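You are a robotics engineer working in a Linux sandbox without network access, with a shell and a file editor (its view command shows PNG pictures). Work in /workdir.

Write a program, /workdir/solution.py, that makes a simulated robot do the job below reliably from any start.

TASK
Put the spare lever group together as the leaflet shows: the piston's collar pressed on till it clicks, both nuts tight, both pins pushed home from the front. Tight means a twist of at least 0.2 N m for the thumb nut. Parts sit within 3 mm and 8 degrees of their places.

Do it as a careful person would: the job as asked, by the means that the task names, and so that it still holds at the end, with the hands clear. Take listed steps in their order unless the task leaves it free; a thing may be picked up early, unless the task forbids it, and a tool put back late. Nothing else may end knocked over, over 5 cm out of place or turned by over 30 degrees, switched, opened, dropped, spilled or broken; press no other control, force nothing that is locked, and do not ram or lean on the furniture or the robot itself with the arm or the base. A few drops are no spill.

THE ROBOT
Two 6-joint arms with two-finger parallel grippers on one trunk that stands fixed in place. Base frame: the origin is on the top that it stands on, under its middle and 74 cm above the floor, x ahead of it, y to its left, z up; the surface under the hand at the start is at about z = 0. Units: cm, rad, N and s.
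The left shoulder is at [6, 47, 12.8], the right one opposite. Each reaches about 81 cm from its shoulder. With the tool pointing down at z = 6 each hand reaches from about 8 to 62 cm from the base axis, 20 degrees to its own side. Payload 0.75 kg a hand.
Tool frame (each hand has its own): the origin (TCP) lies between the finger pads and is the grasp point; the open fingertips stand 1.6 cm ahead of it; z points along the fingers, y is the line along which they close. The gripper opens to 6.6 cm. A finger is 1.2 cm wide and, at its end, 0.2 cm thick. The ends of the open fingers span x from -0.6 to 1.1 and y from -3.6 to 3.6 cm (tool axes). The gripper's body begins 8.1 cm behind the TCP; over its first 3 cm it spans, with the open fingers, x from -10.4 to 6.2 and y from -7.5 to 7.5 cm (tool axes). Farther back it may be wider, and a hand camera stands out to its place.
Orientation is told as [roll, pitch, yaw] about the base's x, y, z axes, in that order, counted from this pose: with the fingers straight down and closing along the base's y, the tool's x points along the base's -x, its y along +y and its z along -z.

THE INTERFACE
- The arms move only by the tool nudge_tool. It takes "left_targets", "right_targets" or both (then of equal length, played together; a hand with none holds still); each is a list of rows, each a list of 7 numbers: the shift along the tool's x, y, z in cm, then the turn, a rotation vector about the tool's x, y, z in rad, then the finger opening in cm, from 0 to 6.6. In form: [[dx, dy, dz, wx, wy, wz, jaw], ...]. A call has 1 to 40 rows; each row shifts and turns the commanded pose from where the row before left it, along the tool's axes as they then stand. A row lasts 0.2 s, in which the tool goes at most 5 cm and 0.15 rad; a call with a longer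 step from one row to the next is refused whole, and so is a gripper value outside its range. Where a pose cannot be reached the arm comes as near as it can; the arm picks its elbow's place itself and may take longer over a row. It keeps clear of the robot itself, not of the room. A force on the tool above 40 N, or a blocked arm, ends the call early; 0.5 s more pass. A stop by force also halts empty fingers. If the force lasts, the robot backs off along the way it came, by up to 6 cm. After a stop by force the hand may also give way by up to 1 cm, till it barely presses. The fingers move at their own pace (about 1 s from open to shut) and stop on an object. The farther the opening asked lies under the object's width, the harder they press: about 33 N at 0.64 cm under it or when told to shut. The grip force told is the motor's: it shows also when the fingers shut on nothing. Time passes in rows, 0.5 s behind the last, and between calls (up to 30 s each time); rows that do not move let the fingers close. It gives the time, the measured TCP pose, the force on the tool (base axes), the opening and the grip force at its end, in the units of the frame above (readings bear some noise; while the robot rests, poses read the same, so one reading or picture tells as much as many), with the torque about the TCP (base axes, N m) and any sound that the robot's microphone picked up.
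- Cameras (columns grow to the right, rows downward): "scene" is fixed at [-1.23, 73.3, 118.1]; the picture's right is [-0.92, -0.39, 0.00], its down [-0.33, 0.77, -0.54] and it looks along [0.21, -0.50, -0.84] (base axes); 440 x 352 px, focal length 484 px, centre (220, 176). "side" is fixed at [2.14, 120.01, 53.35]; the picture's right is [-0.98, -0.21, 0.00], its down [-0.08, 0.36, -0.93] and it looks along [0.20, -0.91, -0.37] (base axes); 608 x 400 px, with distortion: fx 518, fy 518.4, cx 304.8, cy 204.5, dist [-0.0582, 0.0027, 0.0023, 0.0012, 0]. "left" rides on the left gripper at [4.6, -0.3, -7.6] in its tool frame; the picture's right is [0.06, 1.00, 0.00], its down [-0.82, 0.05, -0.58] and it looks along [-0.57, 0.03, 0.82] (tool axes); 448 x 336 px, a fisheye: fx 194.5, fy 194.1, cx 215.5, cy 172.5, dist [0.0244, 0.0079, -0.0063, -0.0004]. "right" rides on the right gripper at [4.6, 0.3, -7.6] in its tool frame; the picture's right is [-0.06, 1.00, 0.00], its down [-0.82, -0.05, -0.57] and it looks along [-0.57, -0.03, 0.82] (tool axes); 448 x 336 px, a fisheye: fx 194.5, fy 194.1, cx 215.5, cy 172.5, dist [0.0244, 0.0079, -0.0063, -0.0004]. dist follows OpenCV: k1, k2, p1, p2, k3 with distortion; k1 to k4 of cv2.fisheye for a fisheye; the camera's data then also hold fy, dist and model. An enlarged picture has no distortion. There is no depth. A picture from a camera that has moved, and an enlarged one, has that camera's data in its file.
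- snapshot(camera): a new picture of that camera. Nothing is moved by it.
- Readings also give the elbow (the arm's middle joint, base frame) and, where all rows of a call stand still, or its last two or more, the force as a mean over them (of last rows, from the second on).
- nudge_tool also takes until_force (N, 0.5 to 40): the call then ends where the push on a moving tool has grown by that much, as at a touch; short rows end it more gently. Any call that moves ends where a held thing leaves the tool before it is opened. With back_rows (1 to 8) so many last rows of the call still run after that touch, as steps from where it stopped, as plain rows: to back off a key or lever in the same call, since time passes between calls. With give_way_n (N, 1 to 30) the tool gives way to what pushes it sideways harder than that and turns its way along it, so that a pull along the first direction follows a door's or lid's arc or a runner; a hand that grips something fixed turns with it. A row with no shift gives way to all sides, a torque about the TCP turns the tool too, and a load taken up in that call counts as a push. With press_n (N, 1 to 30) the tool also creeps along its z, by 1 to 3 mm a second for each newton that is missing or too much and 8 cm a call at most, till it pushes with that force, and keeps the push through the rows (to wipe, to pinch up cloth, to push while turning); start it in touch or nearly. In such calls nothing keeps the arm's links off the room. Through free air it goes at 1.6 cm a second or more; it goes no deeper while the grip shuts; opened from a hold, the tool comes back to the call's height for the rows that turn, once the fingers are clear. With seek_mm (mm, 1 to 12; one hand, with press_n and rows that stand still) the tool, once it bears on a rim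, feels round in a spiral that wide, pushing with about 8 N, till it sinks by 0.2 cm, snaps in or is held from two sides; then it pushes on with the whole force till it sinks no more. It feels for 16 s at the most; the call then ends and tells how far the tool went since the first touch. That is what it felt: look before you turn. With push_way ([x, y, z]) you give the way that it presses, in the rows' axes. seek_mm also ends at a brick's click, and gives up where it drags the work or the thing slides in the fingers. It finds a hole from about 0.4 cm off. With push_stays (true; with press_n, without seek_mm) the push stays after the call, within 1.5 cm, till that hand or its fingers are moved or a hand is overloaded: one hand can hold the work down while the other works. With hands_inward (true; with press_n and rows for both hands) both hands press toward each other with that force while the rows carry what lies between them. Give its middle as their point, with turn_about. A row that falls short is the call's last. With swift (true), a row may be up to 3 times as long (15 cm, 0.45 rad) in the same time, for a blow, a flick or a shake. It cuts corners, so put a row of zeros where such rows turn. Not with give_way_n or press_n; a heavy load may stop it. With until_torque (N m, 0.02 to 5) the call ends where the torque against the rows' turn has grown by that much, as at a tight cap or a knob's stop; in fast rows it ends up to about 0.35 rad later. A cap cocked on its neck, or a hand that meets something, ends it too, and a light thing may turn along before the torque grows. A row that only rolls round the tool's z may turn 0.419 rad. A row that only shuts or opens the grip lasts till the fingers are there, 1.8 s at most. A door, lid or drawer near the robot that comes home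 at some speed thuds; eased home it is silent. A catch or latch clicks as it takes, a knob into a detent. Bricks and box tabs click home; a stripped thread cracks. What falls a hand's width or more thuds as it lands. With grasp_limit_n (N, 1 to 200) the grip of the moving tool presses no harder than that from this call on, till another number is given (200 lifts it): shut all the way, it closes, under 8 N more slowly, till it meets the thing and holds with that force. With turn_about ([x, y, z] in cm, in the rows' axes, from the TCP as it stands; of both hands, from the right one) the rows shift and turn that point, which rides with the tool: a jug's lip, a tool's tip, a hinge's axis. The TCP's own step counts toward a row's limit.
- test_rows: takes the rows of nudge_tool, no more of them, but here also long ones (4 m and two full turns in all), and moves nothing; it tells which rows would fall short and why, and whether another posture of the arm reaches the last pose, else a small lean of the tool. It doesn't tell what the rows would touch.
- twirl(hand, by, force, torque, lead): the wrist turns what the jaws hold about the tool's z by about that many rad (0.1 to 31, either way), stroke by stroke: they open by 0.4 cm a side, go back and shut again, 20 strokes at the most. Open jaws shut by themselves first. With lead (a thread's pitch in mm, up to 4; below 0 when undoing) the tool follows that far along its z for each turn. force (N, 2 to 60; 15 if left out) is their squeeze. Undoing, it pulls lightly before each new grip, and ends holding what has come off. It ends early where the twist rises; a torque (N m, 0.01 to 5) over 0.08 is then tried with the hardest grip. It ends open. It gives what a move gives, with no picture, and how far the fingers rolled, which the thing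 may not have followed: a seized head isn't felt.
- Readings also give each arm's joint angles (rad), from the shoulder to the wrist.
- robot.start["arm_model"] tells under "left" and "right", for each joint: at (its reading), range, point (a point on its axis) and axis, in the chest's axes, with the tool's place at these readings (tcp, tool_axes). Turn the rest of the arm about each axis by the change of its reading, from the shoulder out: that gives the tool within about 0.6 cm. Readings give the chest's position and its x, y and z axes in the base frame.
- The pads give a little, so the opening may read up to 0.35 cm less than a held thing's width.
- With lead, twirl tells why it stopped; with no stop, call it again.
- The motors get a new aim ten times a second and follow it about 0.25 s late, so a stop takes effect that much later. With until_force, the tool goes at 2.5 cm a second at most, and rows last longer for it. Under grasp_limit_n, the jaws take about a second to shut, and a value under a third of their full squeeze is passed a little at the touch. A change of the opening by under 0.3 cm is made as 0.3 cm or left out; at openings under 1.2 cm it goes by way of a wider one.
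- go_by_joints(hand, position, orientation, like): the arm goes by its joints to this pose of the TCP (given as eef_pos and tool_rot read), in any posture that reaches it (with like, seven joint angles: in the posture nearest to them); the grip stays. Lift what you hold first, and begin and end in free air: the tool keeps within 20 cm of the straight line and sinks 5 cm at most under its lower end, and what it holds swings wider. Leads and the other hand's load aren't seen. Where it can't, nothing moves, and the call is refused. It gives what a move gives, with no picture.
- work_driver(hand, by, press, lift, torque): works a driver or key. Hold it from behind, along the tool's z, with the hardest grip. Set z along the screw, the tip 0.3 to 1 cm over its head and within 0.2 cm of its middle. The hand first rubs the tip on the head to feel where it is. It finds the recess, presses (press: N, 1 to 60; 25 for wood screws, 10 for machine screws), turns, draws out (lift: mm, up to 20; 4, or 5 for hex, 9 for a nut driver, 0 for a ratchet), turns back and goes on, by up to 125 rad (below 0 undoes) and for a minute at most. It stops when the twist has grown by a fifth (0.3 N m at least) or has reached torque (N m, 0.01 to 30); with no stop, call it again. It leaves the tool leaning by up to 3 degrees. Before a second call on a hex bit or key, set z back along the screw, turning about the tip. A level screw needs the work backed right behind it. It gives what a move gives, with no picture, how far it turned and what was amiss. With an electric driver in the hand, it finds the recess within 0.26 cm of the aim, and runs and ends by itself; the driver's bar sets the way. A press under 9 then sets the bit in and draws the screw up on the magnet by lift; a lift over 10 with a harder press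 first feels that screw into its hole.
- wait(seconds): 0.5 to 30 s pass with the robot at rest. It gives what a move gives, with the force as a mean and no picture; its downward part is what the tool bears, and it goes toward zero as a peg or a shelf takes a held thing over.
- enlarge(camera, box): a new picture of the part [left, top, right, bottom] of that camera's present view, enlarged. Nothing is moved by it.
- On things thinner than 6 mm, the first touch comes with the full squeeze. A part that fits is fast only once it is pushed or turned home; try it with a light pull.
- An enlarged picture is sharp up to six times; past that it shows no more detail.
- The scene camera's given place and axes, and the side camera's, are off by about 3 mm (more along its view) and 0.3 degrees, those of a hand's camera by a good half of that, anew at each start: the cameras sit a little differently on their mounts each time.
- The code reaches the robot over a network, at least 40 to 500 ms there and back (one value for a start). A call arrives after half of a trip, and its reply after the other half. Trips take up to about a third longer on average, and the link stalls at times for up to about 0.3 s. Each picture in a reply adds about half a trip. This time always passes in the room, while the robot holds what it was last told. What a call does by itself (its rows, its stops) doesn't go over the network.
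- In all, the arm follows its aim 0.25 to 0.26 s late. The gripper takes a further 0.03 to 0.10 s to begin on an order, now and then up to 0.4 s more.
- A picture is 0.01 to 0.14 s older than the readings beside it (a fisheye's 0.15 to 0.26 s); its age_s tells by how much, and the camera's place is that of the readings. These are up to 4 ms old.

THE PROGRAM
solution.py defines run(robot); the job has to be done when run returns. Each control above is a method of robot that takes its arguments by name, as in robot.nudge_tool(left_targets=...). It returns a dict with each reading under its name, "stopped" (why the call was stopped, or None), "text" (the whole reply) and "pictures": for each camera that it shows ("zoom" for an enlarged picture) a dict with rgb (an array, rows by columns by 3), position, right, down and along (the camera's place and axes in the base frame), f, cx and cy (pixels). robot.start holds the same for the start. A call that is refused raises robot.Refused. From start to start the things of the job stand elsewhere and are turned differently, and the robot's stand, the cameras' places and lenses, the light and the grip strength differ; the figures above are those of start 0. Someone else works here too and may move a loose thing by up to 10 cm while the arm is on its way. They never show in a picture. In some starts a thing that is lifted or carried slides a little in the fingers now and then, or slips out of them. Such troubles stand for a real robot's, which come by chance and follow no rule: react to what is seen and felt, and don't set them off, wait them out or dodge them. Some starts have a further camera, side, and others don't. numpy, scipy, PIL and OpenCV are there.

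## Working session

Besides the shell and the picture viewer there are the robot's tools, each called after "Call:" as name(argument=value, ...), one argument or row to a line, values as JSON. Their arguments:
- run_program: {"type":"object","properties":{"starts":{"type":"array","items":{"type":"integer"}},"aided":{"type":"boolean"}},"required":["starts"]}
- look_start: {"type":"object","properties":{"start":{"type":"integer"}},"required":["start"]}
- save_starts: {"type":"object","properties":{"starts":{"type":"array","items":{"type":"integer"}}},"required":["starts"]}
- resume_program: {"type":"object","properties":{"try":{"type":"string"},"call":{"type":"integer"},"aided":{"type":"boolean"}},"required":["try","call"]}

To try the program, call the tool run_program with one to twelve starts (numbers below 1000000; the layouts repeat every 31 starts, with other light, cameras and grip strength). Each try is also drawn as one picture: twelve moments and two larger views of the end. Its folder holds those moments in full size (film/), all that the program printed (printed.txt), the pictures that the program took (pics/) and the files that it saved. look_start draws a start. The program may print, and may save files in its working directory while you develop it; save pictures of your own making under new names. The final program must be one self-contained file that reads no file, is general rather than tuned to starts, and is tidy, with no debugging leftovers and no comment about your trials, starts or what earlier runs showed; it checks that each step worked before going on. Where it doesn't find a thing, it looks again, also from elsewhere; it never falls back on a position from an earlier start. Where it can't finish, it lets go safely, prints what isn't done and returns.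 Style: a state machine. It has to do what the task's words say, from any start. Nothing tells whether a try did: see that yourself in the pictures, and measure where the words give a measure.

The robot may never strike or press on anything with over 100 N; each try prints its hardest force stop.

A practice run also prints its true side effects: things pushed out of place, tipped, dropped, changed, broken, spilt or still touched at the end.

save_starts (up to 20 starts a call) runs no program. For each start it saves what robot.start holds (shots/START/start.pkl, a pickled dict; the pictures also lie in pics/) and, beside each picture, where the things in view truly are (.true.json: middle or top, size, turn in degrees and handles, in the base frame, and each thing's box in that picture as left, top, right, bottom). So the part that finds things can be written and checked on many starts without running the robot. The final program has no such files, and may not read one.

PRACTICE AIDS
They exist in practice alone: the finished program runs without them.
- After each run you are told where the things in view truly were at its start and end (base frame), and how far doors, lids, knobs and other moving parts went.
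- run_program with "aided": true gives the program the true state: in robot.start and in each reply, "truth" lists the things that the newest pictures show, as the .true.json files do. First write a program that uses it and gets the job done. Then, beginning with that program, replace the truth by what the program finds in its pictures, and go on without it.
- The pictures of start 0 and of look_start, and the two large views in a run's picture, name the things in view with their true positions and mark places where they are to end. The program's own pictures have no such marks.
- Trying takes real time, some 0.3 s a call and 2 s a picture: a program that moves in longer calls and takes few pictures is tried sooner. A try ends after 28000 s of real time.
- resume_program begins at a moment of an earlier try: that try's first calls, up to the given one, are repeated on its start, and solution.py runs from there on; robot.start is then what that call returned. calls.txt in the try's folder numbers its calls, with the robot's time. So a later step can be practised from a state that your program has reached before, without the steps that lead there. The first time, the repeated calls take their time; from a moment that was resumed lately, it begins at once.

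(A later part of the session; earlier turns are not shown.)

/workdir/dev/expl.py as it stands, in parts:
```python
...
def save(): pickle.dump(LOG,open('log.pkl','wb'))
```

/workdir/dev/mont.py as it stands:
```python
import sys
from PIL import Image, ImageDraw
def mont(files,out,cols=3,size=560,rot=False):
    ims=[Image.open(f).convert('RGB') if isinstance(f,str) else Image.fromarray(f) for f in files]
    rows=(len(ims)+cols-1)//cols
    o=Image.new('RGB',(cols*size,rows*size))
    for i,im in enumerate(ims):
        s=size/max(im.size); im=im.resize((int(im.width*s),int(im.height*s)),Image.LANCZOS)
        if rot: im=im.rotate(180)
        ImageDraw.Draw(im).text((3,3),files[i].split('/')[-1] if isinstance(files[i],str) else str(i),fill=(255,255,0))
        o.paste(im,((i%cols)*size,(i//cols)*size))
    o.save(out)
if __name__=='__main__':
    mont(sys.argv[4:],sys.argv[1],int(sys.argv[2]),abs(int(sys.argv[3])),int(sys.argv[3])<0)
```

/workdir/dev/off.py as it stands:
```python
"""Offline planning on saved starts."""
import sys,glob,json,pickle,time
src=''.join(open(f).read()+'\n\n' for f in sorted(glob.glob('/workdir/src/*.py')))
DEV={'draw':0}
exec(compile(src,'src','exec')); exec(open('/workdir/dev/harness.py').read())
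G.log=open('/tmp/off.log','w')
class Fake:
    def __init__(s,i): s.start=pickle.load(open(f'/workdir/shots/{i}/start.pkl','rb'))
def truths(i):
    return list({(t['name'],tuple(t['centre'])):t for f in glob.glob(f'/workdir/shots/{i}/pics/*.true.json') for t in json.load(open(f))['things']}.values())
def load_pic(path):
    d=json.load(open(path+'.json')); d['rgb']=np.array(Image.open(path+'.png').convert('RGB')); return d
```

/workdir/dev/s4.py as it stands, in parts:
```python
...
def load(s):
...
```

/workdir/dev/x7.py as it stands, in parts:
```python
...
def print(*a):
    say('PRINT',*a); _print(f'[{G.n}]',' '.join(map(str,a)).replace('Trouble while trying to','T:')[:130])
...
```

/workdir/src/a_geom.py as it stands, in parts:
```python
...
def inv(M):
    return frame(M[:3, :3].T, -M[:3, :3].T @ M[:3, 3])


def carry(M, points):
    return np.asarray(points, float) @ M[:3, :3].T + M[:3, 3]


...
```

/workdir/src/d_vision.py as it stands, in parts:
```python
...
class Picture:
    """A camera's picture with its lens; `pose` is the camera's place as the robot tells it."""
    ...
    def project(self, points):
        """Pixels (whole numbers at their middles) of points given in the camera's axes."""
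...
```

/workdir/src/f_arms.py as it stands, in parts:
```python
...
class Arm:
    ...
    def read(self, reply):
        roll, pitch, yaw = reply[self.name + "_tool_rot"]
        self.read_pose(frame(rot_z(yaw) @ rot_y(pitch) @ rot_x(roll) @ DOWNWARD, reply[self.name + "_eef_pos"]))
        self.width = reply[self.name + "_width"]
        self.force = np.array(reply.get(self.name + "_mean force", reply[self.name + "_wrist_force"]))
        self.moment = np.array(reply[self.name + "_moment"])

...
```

```bash
cd /workdir; cat > dev/lg.sh <<'E'
#!/bin/bash
# lg.sh run from to [width]: the log between two call numbers, without tracebacks
awk -v a=$2 -v b=$3 '$1 ~ /^[0-9]+$/ && $1>=a && $1<=b' /workdir/runs/$1/log.txt | grep -v 'File "\|Traceback' | sed 's/ band \[.*//; s/ cpu [0-9.]*$//; s/  */ /g; s/\[ /[/g; s/ \]/]/g' | cut -c1-${4:-190}
E
chmod +x dev/lg.sh; dev/lg.sh 044_start26 519 535 330 | grep -v 'check_\|park\|retreat\|PRINT'; python3 - <<'E'
import pickle
for d,ns in (('044_start26',(522,523,527)),('044_start0',(507,508))):
    for n,name,k,r in pickle.load(open(f'/workdir/runs/{d}/calls.pkl','rb')):
        if n in ns: print(d,n,r.get('right_joint angles'),r.get('right_elbow'),r.get('right_eef_pos'))
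E
```

```text
 519 990.4 . nudge l 7 pos [36.33 6.63 17.54] F [-8.8 11. -4.7] M [-0.11 -0.09 -0.05] w 3.22 0.1 
 519 990.4 CHECKPOINT 10 519
 519 990.4 STATE fetch | start a thumb nut | real 622
 519 990.4 take(thumb nut,_)
 520 991.8 . nudge r 1 pos [26.51 -46.6 30.13] F [-1.5 -1.4 -3.2] M [0.06 -0.28 0.03] w 3.98 0.2 
 520 991.8 approach(right,_)
 520 991.8 travel(left,_)
 521 1000.1 . nudge l 37 pos [25.1 48.02 29.75] F [-5.7 -0.2 -5.1] M [-0.06 0.16 -0.03] w 3.22 0.2 
 522 1001.4 . nudge l 2 pos [25.51 48. 30.08] F [-4.3 -0.5 -5.6] M [-0.06 -0.18 -0.01] w 3.22 0.0 
 522 1001.4 travel(right,_,_)
 523 1004.8 . nudge r 14 pos [20.82 -29.38 20.21] F [0. 0. -2.4] M [0.08 -0.12 -0.02] w 3.98 0.1 ['the right upper arm leant on something, up to 35 N', 'hardest press of base, trunk or arm so far: 33 N', 'stops so far: 1', 'stopped in row 13 (right hand): the arm was blocked (upper arm on something outside); the commanded pose i
 523 1004.8 STATE recover | start a thumb nut | real 627
 524 1006.4 . nudge l 3 {'grasp_limit_n': 200} pos [25.54 48. 30.13] F [1.3 0.5 0.9] M [-0.08 0.18 -0.03] w 4.01 0.1 ['the right upper arm leant on something, up to 14 N', 'hardest press of base, trunk or arm so far: 33 N', 'stops so far: 1'] 
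 525 1008.1 . nudge r 3 {'grasp_limit_n': 200} pos [20.79 -29.39 20.23] F [-1.1 -1. -1.8] M [0.15 -0.18 0.05] w 4.8 0.0 ['hardest press of base, trunk or arm so far: 33 N', 'stops so far: 1'] 
 525 1008.1 STATE fetch | start a thumb nut | real 628
 525 1008.1 take(thumb nut,_)
 526 1009.6 . nudge r 1 pos [20.79 -29.38 20.25] F [-0.8 -3.4 -3.5] M [0.19 -0.2 0.04] w 3.98 0.0 ['hardest press of base, trunk or arm so far: 33 N', 'stops so far: 1'] 
 526 1009.6 approach(right,_)
 526 1009.6 travel(right,_,_)
 527 1010.9 . nudge r 2 pos [20.74 -29.28 19.97] F [-1.6 -1.2 -3.] M [0.2 -0.15 0.02] w 3.98 0.0 ['the right upper arm leant on something, up to 39 N', 'hardest press of base, trunk or arm so far: 37 N', 'stops so far: 2', 'stopped in row 2 (right hand): the arm was blocked (upper arm on something outside); the commanded pose is
 527 1010.9 STATE recover | start a thumb nut | real 629
 528 1012.5 . nudge l 3 {'grasp_limit_n': 200} pos [25.54 47.99 30.1] F [1.6 1.4 2.3] M [-0.02 0.18 -0.01] w 4.8 0.0 ['the right upper arm leant on something, up to 7 N', 'hardest press of base, trunk or arm so far: 37 N', 'stops so far: 2'] 
 529 1014.2 . nudge r 3 {'grasp_limit_n': 200} pos [20.74 -29.26 20.01] F [1.6 1.3 1.4] M [-0.1 0.07 -0.03] w 4.8 0.1 ['the right upper arm leant on something, up to 5 N', 'hardest press of base, trunk or arm so far: 37 N', 'stops so far: 2'] 
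 529 1014.2 STATE fetch | start a thumb nut | real 630
 529 1014.2 take(thumb nut,_)
 530 1015.8 . nudge r 1 pos [20.74 -29.26 20.] F [1.4 1.6 1.2] M [-0.1 0.05 0.01] w 3.98 0.0 ['the right upper arm leant on something, up to 7 N', 'hardest press of base, trunk or arm so far: 37 N', 'stops so far: 2'] 
 530 1015.8 approach(right,_)
 530 1015.8 travel(right,_,_)
 531 1017.0 . nudge r 2 pos [20.76 -29.2 19.68] F [-0.5 -1.2 -2.9] M [0.16 -0.17 -0.02] w 3.98 0.2 ['the right upper arm leant on something, up to 42 N', 'hardest press of base, trunk or arm so far: 41 N', 'stops so far: 3', 'stopped in row 2 (right hand): the arm was blocked (upper arm on something outside); the commanded pose 
 531 1017.0 STATE recover | start a thumb nut | real 631
 532 1018.6 . nudge l 3 {'grasp_limit_n': 200} pos [25.54 47.99 30.07] F [1.3 0.6 1.9] M [-0.07 0.16 -0.02] w 5.62 0.1 ['the right upper arm leant on something, up to 7 N', 'hardest press of base, trunk or arm so far: 41 N', 'stops so far: 3'] 
 533 1020.3 . nudge r 3 {'grasp_limit_n': 200} pos [20.73 -29.16 19.71] F [0.5 1.3 1.1] M [-0.27 0.13 -0.03] w 4.8 0.0 ['hardest press of base, trunk or arm so far: 41 N', 'stops so far: 3'] 
 533 1020.3 STATE finish | start a thumb nut | real 632
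 533 1020.3 travel(right,_)
 534 1023.6 . nudge r 12 pos [26.4 -46.15 29.92] F [-4.5 1.2 -6.4] M [-0.05 -0.23 -0.04] w 4.8 0.0 ['hardest press of base, trunk or arm so far: 41 N', 'stops so far: 3'] 
 535 1024.8 . nudge r 2 pos [26.32 -46.28 30.06] F [5.5 -0.2 4.6] M [0.05 -0.02 0.04] w 4.8 0.1 ['hardest press of base, trunk or arm so far: 41 N', 'stops so far: 3'] 
044_start26 522 [-0.028, -0.497, 0.0, 1.794, 0.052, 1.812, -0.042] [-3.1, -46.8, 42.0] [26.51, -46.59, 30.18]
044_start26 523 [0.96, -0.597, 0.0, 2.218, -0.106, 1.272, 0.524] [-0.81, -56.78, 41.0] [20.82, -29.38, 20.21]
044_start26 527 [0.969, -0.595, 0.0, 2.225, -0.112, 1.265, 0.543] [-0.72, -56.8, 40.98] [20.74, -29.28, 19.97]
044_start0 507 [1.229, 0.585, 0.0, 0.876, 0.052, 1.689, 0.447] [13.22, -26.7, 34.5] [22.18, 1.55, 17.86]
044_start0 508 [0.773, -0.627, 0.0, 2.066, 0.087, 1.595, 0.052] [-3.12, -55.9, 40.6] [18.43, -32.41, 24.74]
```

View /workdir/runs/044_start26/film.png

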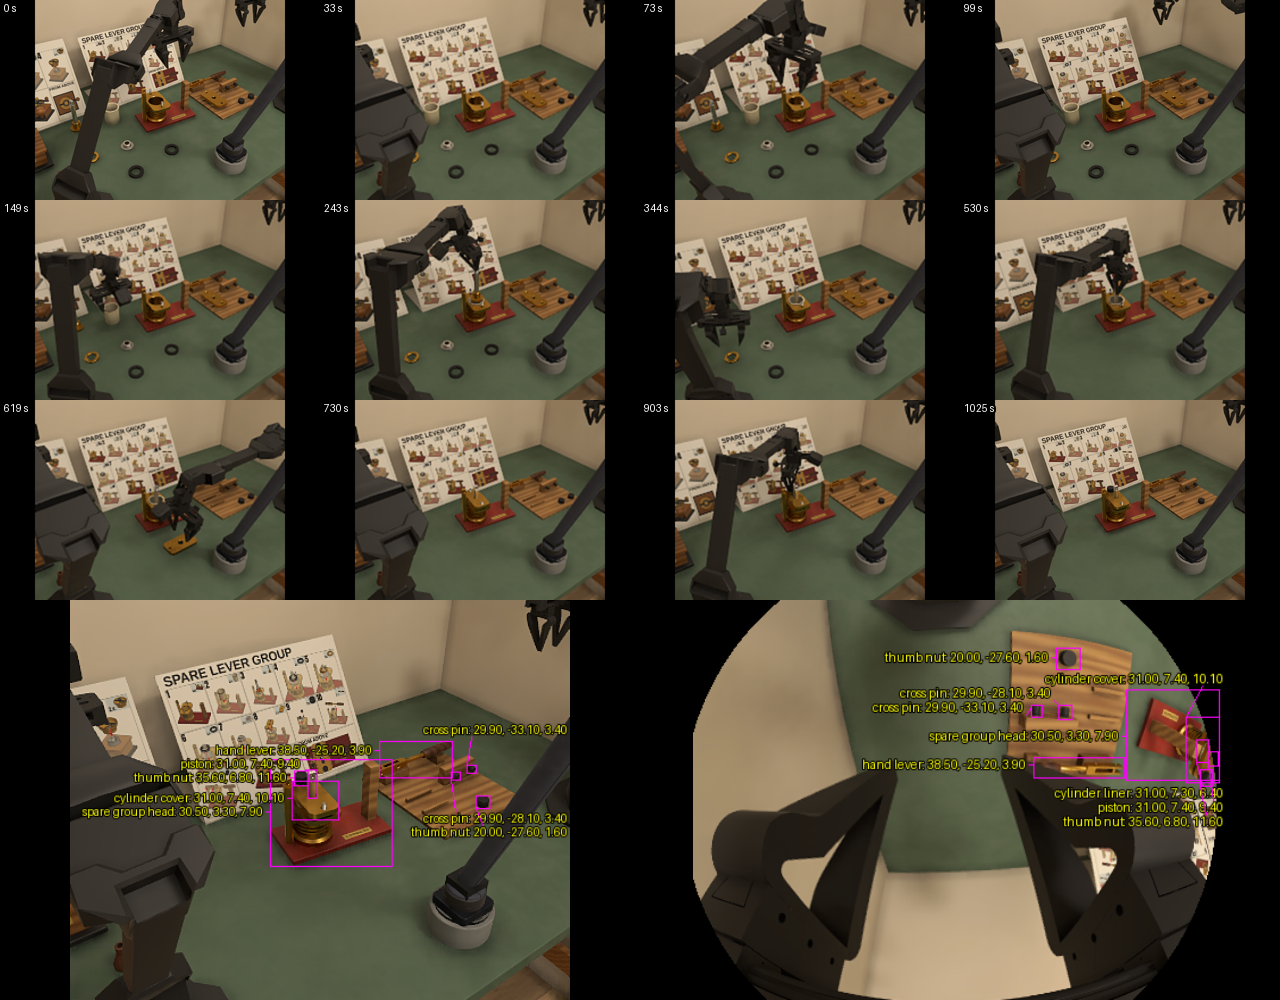

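```bash
cd /workdir; python3 - <<'E'
exec(open('/workdir/dev/off.py').read())
ims=[]
for i in range(31):
    T=truths(i); m=[t['centre'] for t in T if t['name']=='mill crank']; nuts=[t['centre'][:2] for t in T if t['name']=='thumb nut']
    print(i,m and m[0][:2],'side' in Fake(i).start['pictures'],[round(math.hypot(x-6,y+47)) for x,y in nuts],end=' | ')
for i in (0,26):
    S=Fake(i).start['pictures']
    for n in ('side','scene'):
        if n not in S: continue
        p=Picture(S[n]); im=cv2.resize(p.rgb,None,fx=1.5,fy=1.5,interpolation=cv2.INTER_CUBIC)
        for y,c in ((-60,(255,0,0)),(-64,(255,255,0)),(-68,(0,255,255))):
            for u,v in p.project(carry(inv(p.pose),[(x,y,0) for x in np.arange(-20,75,2.5)]))*1.5: cv2.circle(im,(int(u),int(v)),1,c,-1)
        ims.append(im[:400,-660:])
ims+=[ims[0]*0]*(len(ims)%2)
Image.fromarray(np.vstack([np.hstack(ims[i:i+2]) for i in range(0,len(ims),2)])).save('/tmp/m.png')
E
```

```text
0 [41.6, 49.2] True [27, 28] | 1 [41.6, 49.2] True [32, 25] | 2 [41.6, 49.2] True [25, 19] | 3 [41.6, 39.2] True [18, 14] | 4 [41.6, 49.2] True [27, 21] | 5 [41.6, 39.2] True [25, 23] | 6 [36.6, 44.2] True [22, 16] | 7 [41.6, 39.2] True [25, 24] | 8 [41.6, 39.2] True [21, 18] | 9 [41.6, 39.2] True [21, 19] | 10 [41.6, 49.2] True [28, 21] | 11 [41.6, 49.2] True [29, 22] | 12 [41.6, 49.2] True [29, 25] | 13 [41.6, 44.2] True [20, 15] | 14 [41.6, 39.2] True [19, 21] | 15 [41.6, 39.2] True [26, 21] | 16 [] True [28, 24] | 17 [36.6, 44.2] True [21, 14] | 18 [] True [27, 21] | 19 [41.6, 49.2] True [24, 24] | 20 [] True [28, 24] | 21 [41.6, 49.2] True [31, 28] | 22 [] True [28, 25] | 23 [41.6, 39.2] True [23, 16] | 24 [41.6, 39.2] True [21, 17] | 25 [41.6, 39.2] True [18, 20] | 26 [] True [24, 19] | 27 [36.6, 49.2] True [26, 19] | 28 [36.6, 44.2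] True [20, 16] | 29 [36.6, 44.2] True [24, 17] | 30 [36.6, 49.2] True [26, 22] | 
```

View /tmp/m.png

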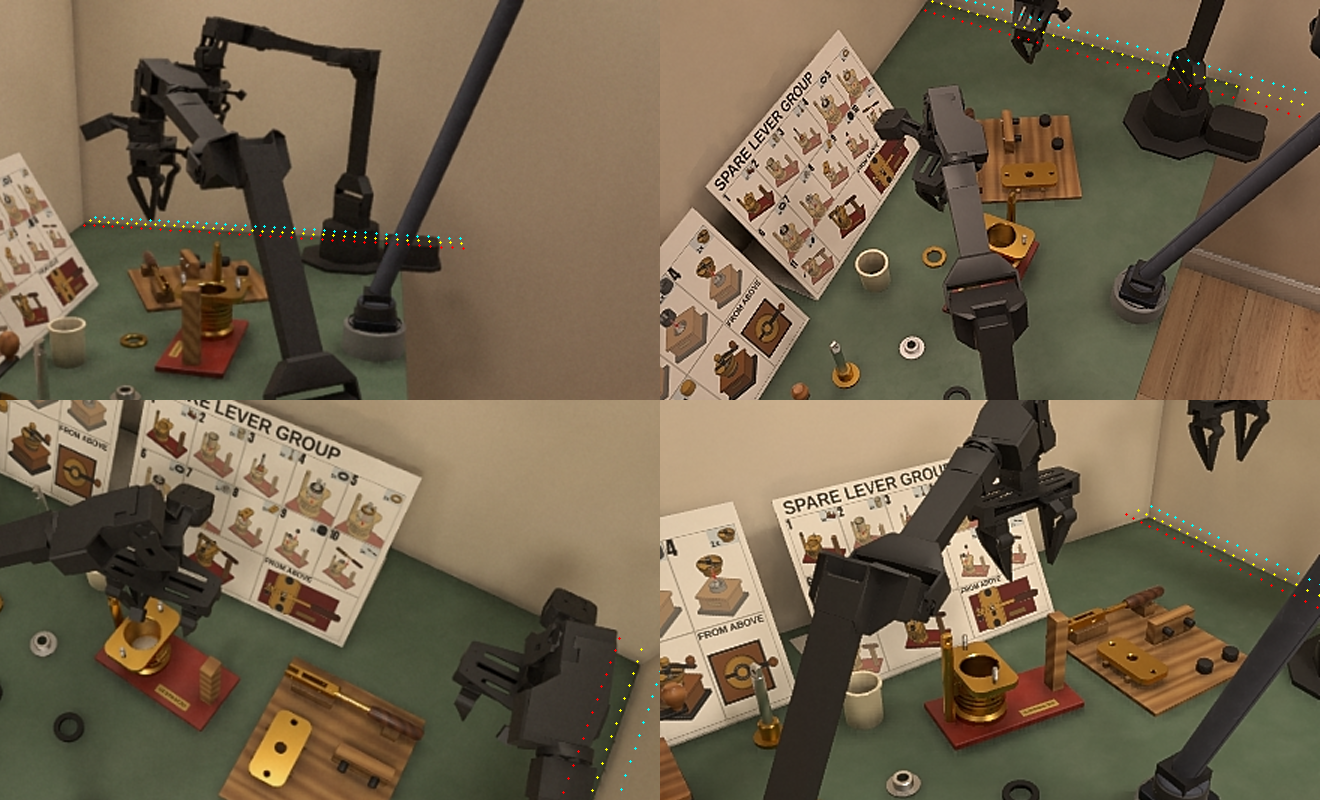

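```bash
cd /workdir; dev/lg.sh 044_start4 118 146 | grep -v 'check_\|park\|retreat\|nudge\|settled'; ls runs/044_start4/v01[2-4]*
```

```text
 118 141.6 see group head OK score 0.71 n 508 chi 1.6 off [-0. 0.04 0.03] [0. 0.1 0.] sd 0.07 err [0.37 -0.03 0.01] tilt 0.0/0 yaw -99.1/-99.0
 118 141.6 see liner OK score 0.64 n 253 chi 0.4 off [0. -0.1 0.13] [0.3 -0.1 -0.1] sd 0.25 err [0.41 -0.08 -0.15] tilt 0.3/0 yaw -54.1/21.0
 118 141.6 CHECKPOINT 01 118
 118 141.6 STATE fetch | put the piston in | real 118
 118 141.6 take(piston,_)
 119 144.9 approach(left,_)
 119 144.9 travel(left,_,_)
 122 151.9 sight(left,piston)
 123 151.9 see piston OK score 0.90 n 338 chi 1.2 off [-0.08 -0.05 -0.01] [-0.2 0. -0.2] sd 0.17 err [0.46 -0.06 0.03] tilt 0.1/0 yaw -63.7/-64.0
 123 151.9 sight_tongue(left,piston)
 124 151.9 see piston OK score 0.91 n 516 chi 1.3 off [-0.01 0.03 -0.03] [-0.2 0. -0.2] sd 0.05 err [0.46 -0.06 0.03] tilt 0.1/0 yaw -63.6/-64.0
 125 154.9 sight(left,piston)
 126 154.9 see piston OK score 0.90 n 378 chi 0.3 off [0.01 0.01 0.] [-0.1 0. 0.] sd 0.11 err [0.46 -0.07 0.03] tilt 0.1/0 yaw -63.6/-64.0
 128 157.3 ease(left,_,0.90)
 132 162.9 -> -0.01
 136 167.1 see piston OK score 0.81 n 295 chi 6.5 off [0.14 -0.09 -0.] [-0.2 1. 0.2] sd 0.14 err [0.43 0.05 -0.06] tilt 1.0/1 yaw 116.6/-63.0
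 136 167.1 PLAN left cost 1.43 grip 1.24 home
 136 167.1 STATE fit | put the piston in | real 131
 136 167.1 bring(left,_,_)
 136 167.1 approach(left,_)
 136 167.1 travel(left,_,_)
 140 176.4 see piston REJECTED score 0.26 n 324 chi 41.3 off [0.22 -0.01 0.06] [1.6 1.1 -1.1] sd 0.07 err [1.18 -0.13 0.07] tilt 8.7/6 yaw -98.9/83.0
 140 176.4 see group head OK score 0.72 n 389 chi 1.7 off [0.02 0.01 0.] [0.1 0.1 0.] sd 0.17 err [0.38 -0.11 0.01] tilt 0.1/0 yaw -99.2/-99.0
 141 176.4 see piston REJECTED score 0.22 n 380 chi 2.8 off [-0.02 0.21 -0.46] [-1.7 0.5 -1.6] sd 0.41 err [1.2 -0.15 0.15] tilt 8.8/6 yaw -99.0/83.0
 141 176.4 ~^^^^^^
 141 176.4 PRINT Trouble while trying to put the piston in: the piston is not seen in the hand
 141 176.4 STATE recover | put the piston in | real 138
 142 178.9 STATE fit | put the piston in | real 139
 142 178.9 bring(left,_,_)
 142 178.9 approach(left,_)
 142 178.9 travel(left,_,_)
 145 180.1 see piston REJECTED score 0.15 n 333 chi 3.2 off [0.09 -0.02 0.19] [2.9 0.2 0.2] sd 0.41 err [1.2 -0.21 0.14] tilt 9.2/8 yaw -99.3/82.0
 145 180.1 see group head OK score 0.67 n 433 chi 6.9 off [-0.04 -0.15 -0.09] [0.3 -0.1 0.1] sd 0.12 err [0.3 -0.12 0.01] tilt 0.1/0 yaw -99.3/-99.0
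 146 180.1 see piston REJECTED score 0.13 n 388 chi 2.7 off [0.09 0.2 -0.5] [2.4 -0. 0.3] sd 0.57 err [1.22 -0.21 0.05] tilt 9.3/8 yaw -99.3/82.0
 146 180.1 ~^^^^^^
 146 180.1 PRINT Trouble while trying to put the piston in: the piston is not seen in the hand
 146 180.1 STATE recover | put the piston in | real 142
runs/044_start4/v0123.jpg
runs/044_start4/v0124.jpg
runs/044_start4/v0126.jpg
runs/044_start4/v0136.jpg
runs/044_start4/v0140.jpg
runs/044_start4/v0141.jpg
runs/044_start4/v0145.jpg
runs/044_start4/v0146.jpg
```

```bash
cd /workdir; dev/lg.sh 044_start8 84 121 | grep -v 'check_\|park\|retreat\|settled' | cut -c1-170
```

```text
 84 91.6 . nudge r 1 pos [26.3 -31.02 29.99] F [-4.5 -4.3 -5.] M [0.09 0.01 0.03] w 6.6 0.0 
 84 91.6 approach(right,_)
 84 91.6 travel(right,_,_)
 85 96.9 . nudge r 23 pos [24.31 7.91 18.47] F [-5. -17.1 -5.4] M [-0.2 0.01 -0.06] w 6.6 0.1 
 87 98.7 . nudge r 4 pos [24.21 8.03 12.13] F [4.2 17.7 2.8] M [-0.17 -0.02 -0.06] w 6.6 0.0 
 87 98.7 sight(right,liner)
 88 98.7 see liner OK score 0.69 n 579 chi 4.6 off [0.04 0.17 0.21] [0.3 -0. -0.1] sd 0.22 err [0.43 0.27 -0.02] tilt 0.1/0 yaw -0.0/-17.0
 89 101.1 . nudge r 6 pos [24.12 8.21 9.] F [0.7 2.4 4.2] M [-0.18 0.12 -0.02] w 6.6 0.0 
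 89 101.1 sight(right,liner)
 90 101.1 see liner OK score 0.67 n 611 chi 1.1 off [0.05 0.05 0.02] [0.2 0. -0.] sd 0.11 err [0.41 0.33 -0.02] tilt 0.1/0 yaw -0.0/-17.0
 91 102.7 . nudge r 2 pos [23.97 8.28 8.4] F [0.9 3.3 4.3] M [-0.23 0. 0.] w 6.6 0.1 
 91 102.7 ease(right,_,0.90)
 92 104.3 . nudge r 4 pos [23.97 8.26 7.72] F [1.4 2.8 4.1] M [-0.21 0.04 0.05] w 6.6 0.1 
 93 106.2 . nudge r 6 pos [23.94 8.24 6.26] F [-2.2 -6.9 1.2] M [-0.08 0.03 -0.04] w 6.6 0.0 
 93 106.2 -> -0.40
 94 107.3 . nudge r 2 pos [23.92 8.32 6.48] F [4.2 14.5 -0.5] M [-0.18 0.09 -0.03] w 6.6 0.1 
 95 108.4 . nudge r 2 pos [24.03 8.27 6.51] F [2. 3.7 -3.5] M [0.19 0.01 0.01] w 6.6 0.0 
 96 109.2 . nudge r 1 pos [24.03 8.26 6.56] F [-2.1 -7.4 -3.] M [0.16 -0.08 0.] w 6.6 0.1 
 97 111.0 . nudge r 1 {'grasp_limit_n': 200} pos [24.05 8.26 6.64] F [-1.3 -7.1 -0.1] M [0.17 -0.1 0.04] w 5.73 33.5 
 98 113.2 . nudge r 7 pos [24.13 8.29 10.23] F [-1. -0.2 -5.7] M [0.17 -0.03 0.02] w 5.73 32.9 
 99 113.2 see liner REJECTED score 0.57 n 646 chi 48.0 off [-0.38 0.08 -0.23] [-0.1 -1.7 -2.9] sd 0.14 err [0.26 0.6 -0.21] tilt 0.4/3 yaw 74.9/-18.0
 100 113.2 see liner OK score 0.57 n 643 chi 33.3 off [-0.38 0.08 -0.23] [-0.1 -1.4 -3.1] sd 0.42 err [0.37 0.44 -0.06] tilt 2.8/3 yaw 76.0/-18.0
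 100 113.2 PLAN right cost 0.29 grip 0.28 home
 100 113.2 STATE fit | put the liner in | real 93
 100 113.2 bring(right,_,_)
 100 113.2 PRINT Trouble while trying to put the liner in: the liner cannot be brought to its place in this grip
 100 113.2 STATE recover | put the liner in | real 93
 101 115.8 . nudge r 3 pos [24.15 8.33 10.4] F [-0.5 0.8 -5.2] M [0.14 -0.04 0.01] w 5.73 32.3 
 101 115.8 STATE fit | put the liner in | real 94
 101 115.8 bring(right,_,_)
 101 115.8 PRINT Trouble while trying to put the liner in: the liner cannot be brought to its place in this grip
 101 115.8 STATE recover | put the liner in | real 94
 102 117.1 . nudge r 3 pos [24.15 8.32 10.47] F [1.6 4.2 -3.8] M [0.03 -0.01 0.03] w 5.73 32.6 
 102 117.1 bring(right,_)
 102 117.1 approach(right,_)
 102 117.1 travel(right,_,_)
 104 118.6 . nudge r 2 pos [22.93 7.56 9.38] F [6.4 15.8 -0.5] M [-0.22 -0.01 0.05] w 5.73 32.8 
 105 118.6 see liner OK score 0.58 n 628 chi 2.6 off [-0.06 -0. 0.] [-0. -0.1 -0.1] sd 0.07 err [0.41 0.35 0.03] tilt 0.0/0 yaw 74.9/-19.0
 106 120.3 . nudge r 3 pos [22.87 7.59 7.77] F [1.2 2.9 3.5] M [-0.21 0.09 -0.03] w 5.73 33.1 
 106 120.3 ease(right,_,0.80,_)
 107 121.6 . nudge r 3 pos [22.88 7.62 7.07] F [0.5 1.9 3.6] M [-0.2 0.13 0.02] w 5.73 33.2 
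 108 122.9 . nudge r 3 pos [22.87 7.64 6.37] F [-1.9 -9. 1.3] M [0.28 -0.01 -0.01] w 5.73 32.8 
 108 122.9 -> -0.09
 108 122.9 let_go(right,_,_)
 109 123.8 . nudge r 1 pos [22.85 7.62 6.45] F [-3. -8.3 -3.2] M [0.19 -0.03 -0.02] w 5.73 32.8 
 110 125.3 . nudge r 3 {'grasp_limit_n': 200} pos [22.85 7.69 6.6] F [-2.7 -6.1 -3.2] M [0.2 -0.05 -0.04] w 6.6 0.0 
 110 125.3 withdraw(right,_)
 111 127.4 . nudge r 7 pos [22.97 7.82 11.7] F [-0.8 -0.2 -5.8] M [0.18 -0.01 0.] w 6.6 0.1 
 111 127.4 sight(right,liner)
 112 127.4 see liner OK score 0.68 n 568 chi 0.6 off [0.15 -0.01 0.05] [0.2 -0.1 0.1] sd 0.35 err [0.5 0.39 -0.] tilt 0.0/0 yaw 74.9/-18.0
 112 127.4 STATE fetch | put the liner in | real 101
 112 127.4 take(liner,_)
 113 129.0 . nudge r 1 pos [23. 7.84 11.79] F [0.2 0.6 -5.6] M [0.17 0. 0.02] w 6.6 0.0 
 113 129.0 approach(right,_)
 113 129.0 travel(right,_,_)
 115 130.6 . nudge r 3 pos [22.83 7.56 12.93] F [-4.3 -16.9 -4.] M [0.17 0.01 0.02] w 6.6 0.1 
 115 130.6 sight(right,liner)
 116 130.6 see liner OK score 0.68 n 613 chi 0.3 off [-0.03 -0.01 -0.01] [0.2 -0.1 0.1] sd 0.12 err [0.52 0.39 -0.] tilt 0.1/0 yaw 74.8/-18.0
 117 133.2 . nudge r 7 pos [22.83 7.77 9.44] F [2.2 6.5 2.9] M [-0.16 0.13 -0.07] w 6.6 0.1 
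 118 134.3 . nudge r 2 pos [22.79 7.71 8.57] F [-1.2 -6.3 1.6] M [-0.01 0.01 0.03] w 6.6 0.1 
 118 134.3 sight(right,liner)
 119 134.3 see liner OK score 0.64 n 646 chi 0.2 off [0.03 0.01 0.] [0.1 0. 0.] sd 0.12 err [0.51 0.41 -0.] tilt 0.1/0 yaw 74.8/-18.0
 119 134.3 ease(right,_,0.90)
 120 136.3 . nudge r 4 pos [22.8 7.88 8.07] F [3.9 16.2 1.1] M [-0.23 0.03 -0.01] w 6.6 0.0 
 120 136.3 -> 1.40
 120 136.3 PRINT Trouble while trying to put the liner in: the fingers met something beside the liner
 120 136.3 STATE recover | put the liner in | real 105
 120 136.3 withdraw(right,_)
 121 138.2 . nudge r 6 pos [22.84 7.87 10.92] F [-1.5 -5.6 -4.8] M [0.21 -0.04 0.03] w 6.6 0.0 
 121 138.2 STATE finish | put the liner in | real 106
 121 138.2 travel(right,_)
```

```bash
cd /workdir; python3 dev/mont.py /tmp/m.png 3 448 runs/044_start4/v0136.jpg runs/044_start4/v0140.jpg runs/044_start4/v0141.jpg runs/044_start8/v0090.jpg runs/044_start8/v0099.jpg runs/044_start8/v0119.jpg; python3 - <<'E'
import pickle,numpy as np
np.set_printoptions(precision=3,suppress=True)
for n,name,k,r in pickle.load(open(f'/workdir/runs/044_start8/calls.pkl','rb')):
    if n in (85,87,89,91,92,93,94,95,96,117,118,120): print(n,np.array(r.get('right_joint angles')),r.get('right_eef_pos'),np.array(k['right_targets'])[:,:6].sum(0))
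E
```

```text
85 [ 1.271  0.677  0.     0.716 -0.063  1.499 -0.058] [24.31, 7.91, 18.47] [-30.926  24.783  13.217  -0.078  -0.321  -0.618]
87 [ 1.269  0.661  0.     0.955 -0.052  1.281 -0.066] [24.21, 8.03, 12.13] [ 1.49   0.182  3.984 -0.008 -0.025 -0.008]
89 [ 1.272  0.665  0.     1.056 -0.061  1.155 -0.068] [24.12, 8.21, 9.0] [ 1.317  0.775  5.755 -0.001  0.025 -0.019]
91 [ 1.272  0.67   0.     1.068 -0.054  1.14  -0.063] [23.97, 8.28, 8.4] [ 0.051  0.044  0.369 -0.005  0.004  0.014]
92 [ 1.272  0.674  0.     1.084 -0.052  1.117 -0.063] [23.97, 8.26, 7.72] [ 0.258  0.081  0.9    0.001 -0.001 -0.004]
93 [ 1.272  0.695  0.     1.093 -0.052  1.101 -0.061] [23.94, 8.24, 6.26] [ 0.25   0.061  0.962 -0.003  0.003 -0.002]
94 [ 1.272  0.691  0.     1.094 -0.049  1.1   -0.07 ] [23.92, 8.32, 6.48] [-0.873 -0.171 -2.413  0.004 -0.044 -0.004]
95 [ 1.272  0.689  0.     1.094 -0.056  1.1   -0.061] [24.03, 8.27, 6.51] [-0.051 -0.097 -0.153  0.004 -0.002  0.005]
96 [ 1.272  0.689  0.     1.093 -0.056  1.101 -0.061] [24.03, 8.26, 6.56] [ 0.262  0.087  1.07  -0.002  0.019  0.001]
117 [ 1.297  0.744  0.     0.883 -0.068  1.382 -0.031] [22.83, 7.77, 9.44] [ 0.566  0.327  3.539  0.001 -0.015 -0.017]
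118 [ 1.297  0.756  0.     0.888 -0.068  1.379 -0.031] [22.79, 7.71, 8.57] [ 0.09  -0.033  1.088 -0.001  0.02   0.004]
120 [ 1.297  0.756  0.     0.904 -0.066  1.351 -0.031] [22.8, 7.88, 8.07] [-0.213 -0.061 -1.333  0.    -0.042 -0.   ]
```

View /tmp/m.png

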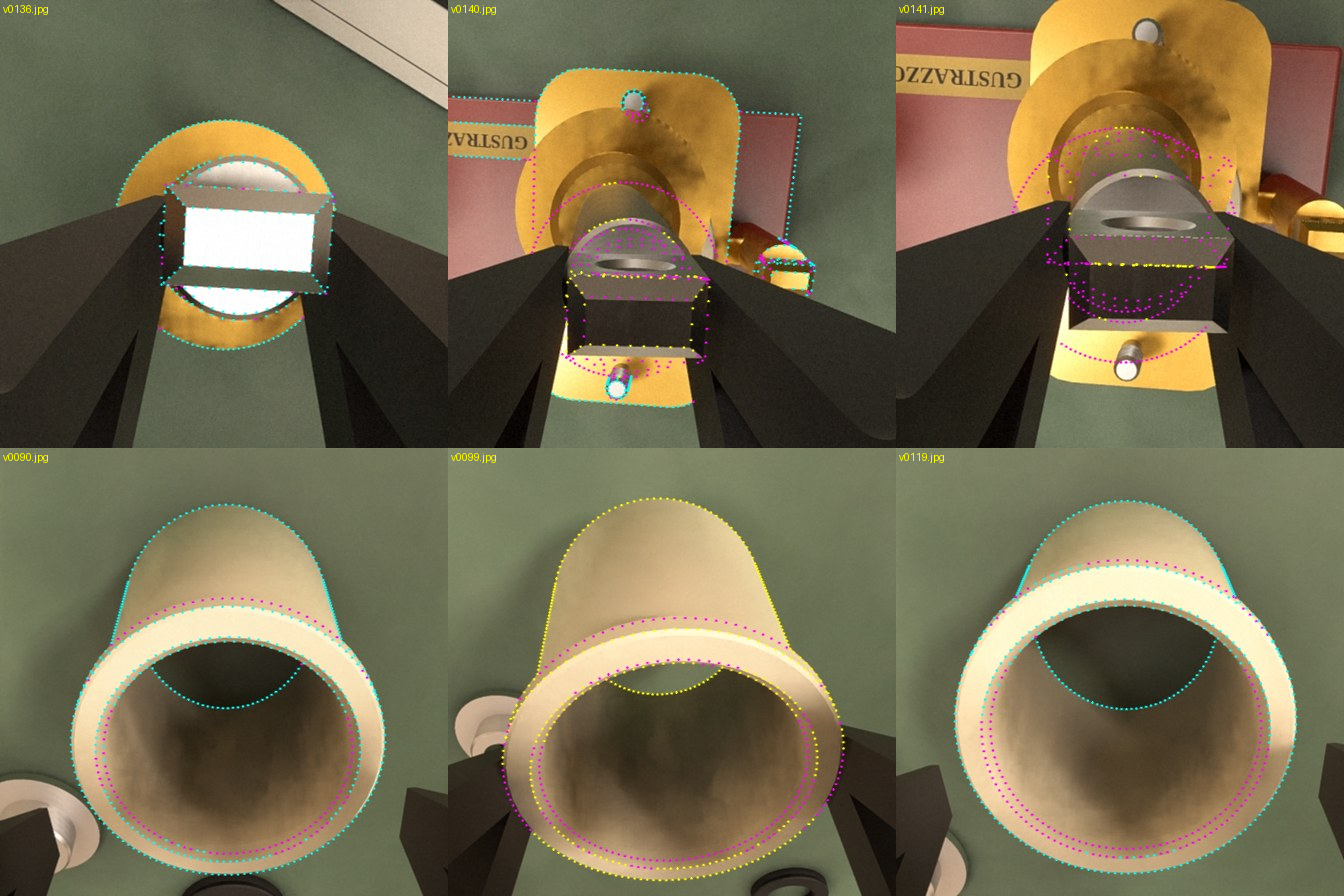

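```bash
cd /workdir && ls && wc -l src/*.py && ls runs | tail -20 && ls dev
```

```text
dev
pics
runs
shots
solution.py
src
start0
   109 src/a_geom.py
   153 src/b_shapes.py
   207 src/c_parts.py
   200 src/d_vision.py
   118 src/e_belief.py
   186 src/f_arms.py
   201 src/g_plan.py
   101 src/h_moves.py
   162 src/h_views.py
   206 src/i_cell.py
   144 src/i_find.py
   198 src/j_hands.py
   222 src/k_fit.py
   176 src/l_job.py
  2383 total
040_start26
040_start4
041_start0
041_start12
041_start26
041_start4
042_start0
042_start12
042_start26
042_start4
043_start0
043_start12
043_start26
043_start4
044_start0
044_start12
044_start17
044_start26
044_start4
044_start8
ba0.py
base0.py
build.py
c1.py
c2.py
c3.py
c4.py
c5.py
cl.py
e2.py
e3.py
e4.py
e5.py
em1.py
em2.py
expl.py
f1.py
fr1.py
fr2.py
fr3.py
fr4.py
g1.py
gridview.py
harness.py
kin0.py
lay.py
lg.sh
lint.py
models_p.py
mont.py
n1.py
off.py
p1.py
s1.py
s2.py
s3.py
s4.py
s5.py
s6.py
s7.py
s8.py
s9.py
smoke.py
tools.py
tr.py
x1.py
x2.py
x3.py
x4.py
x5.py
x6.py
x7.py
```

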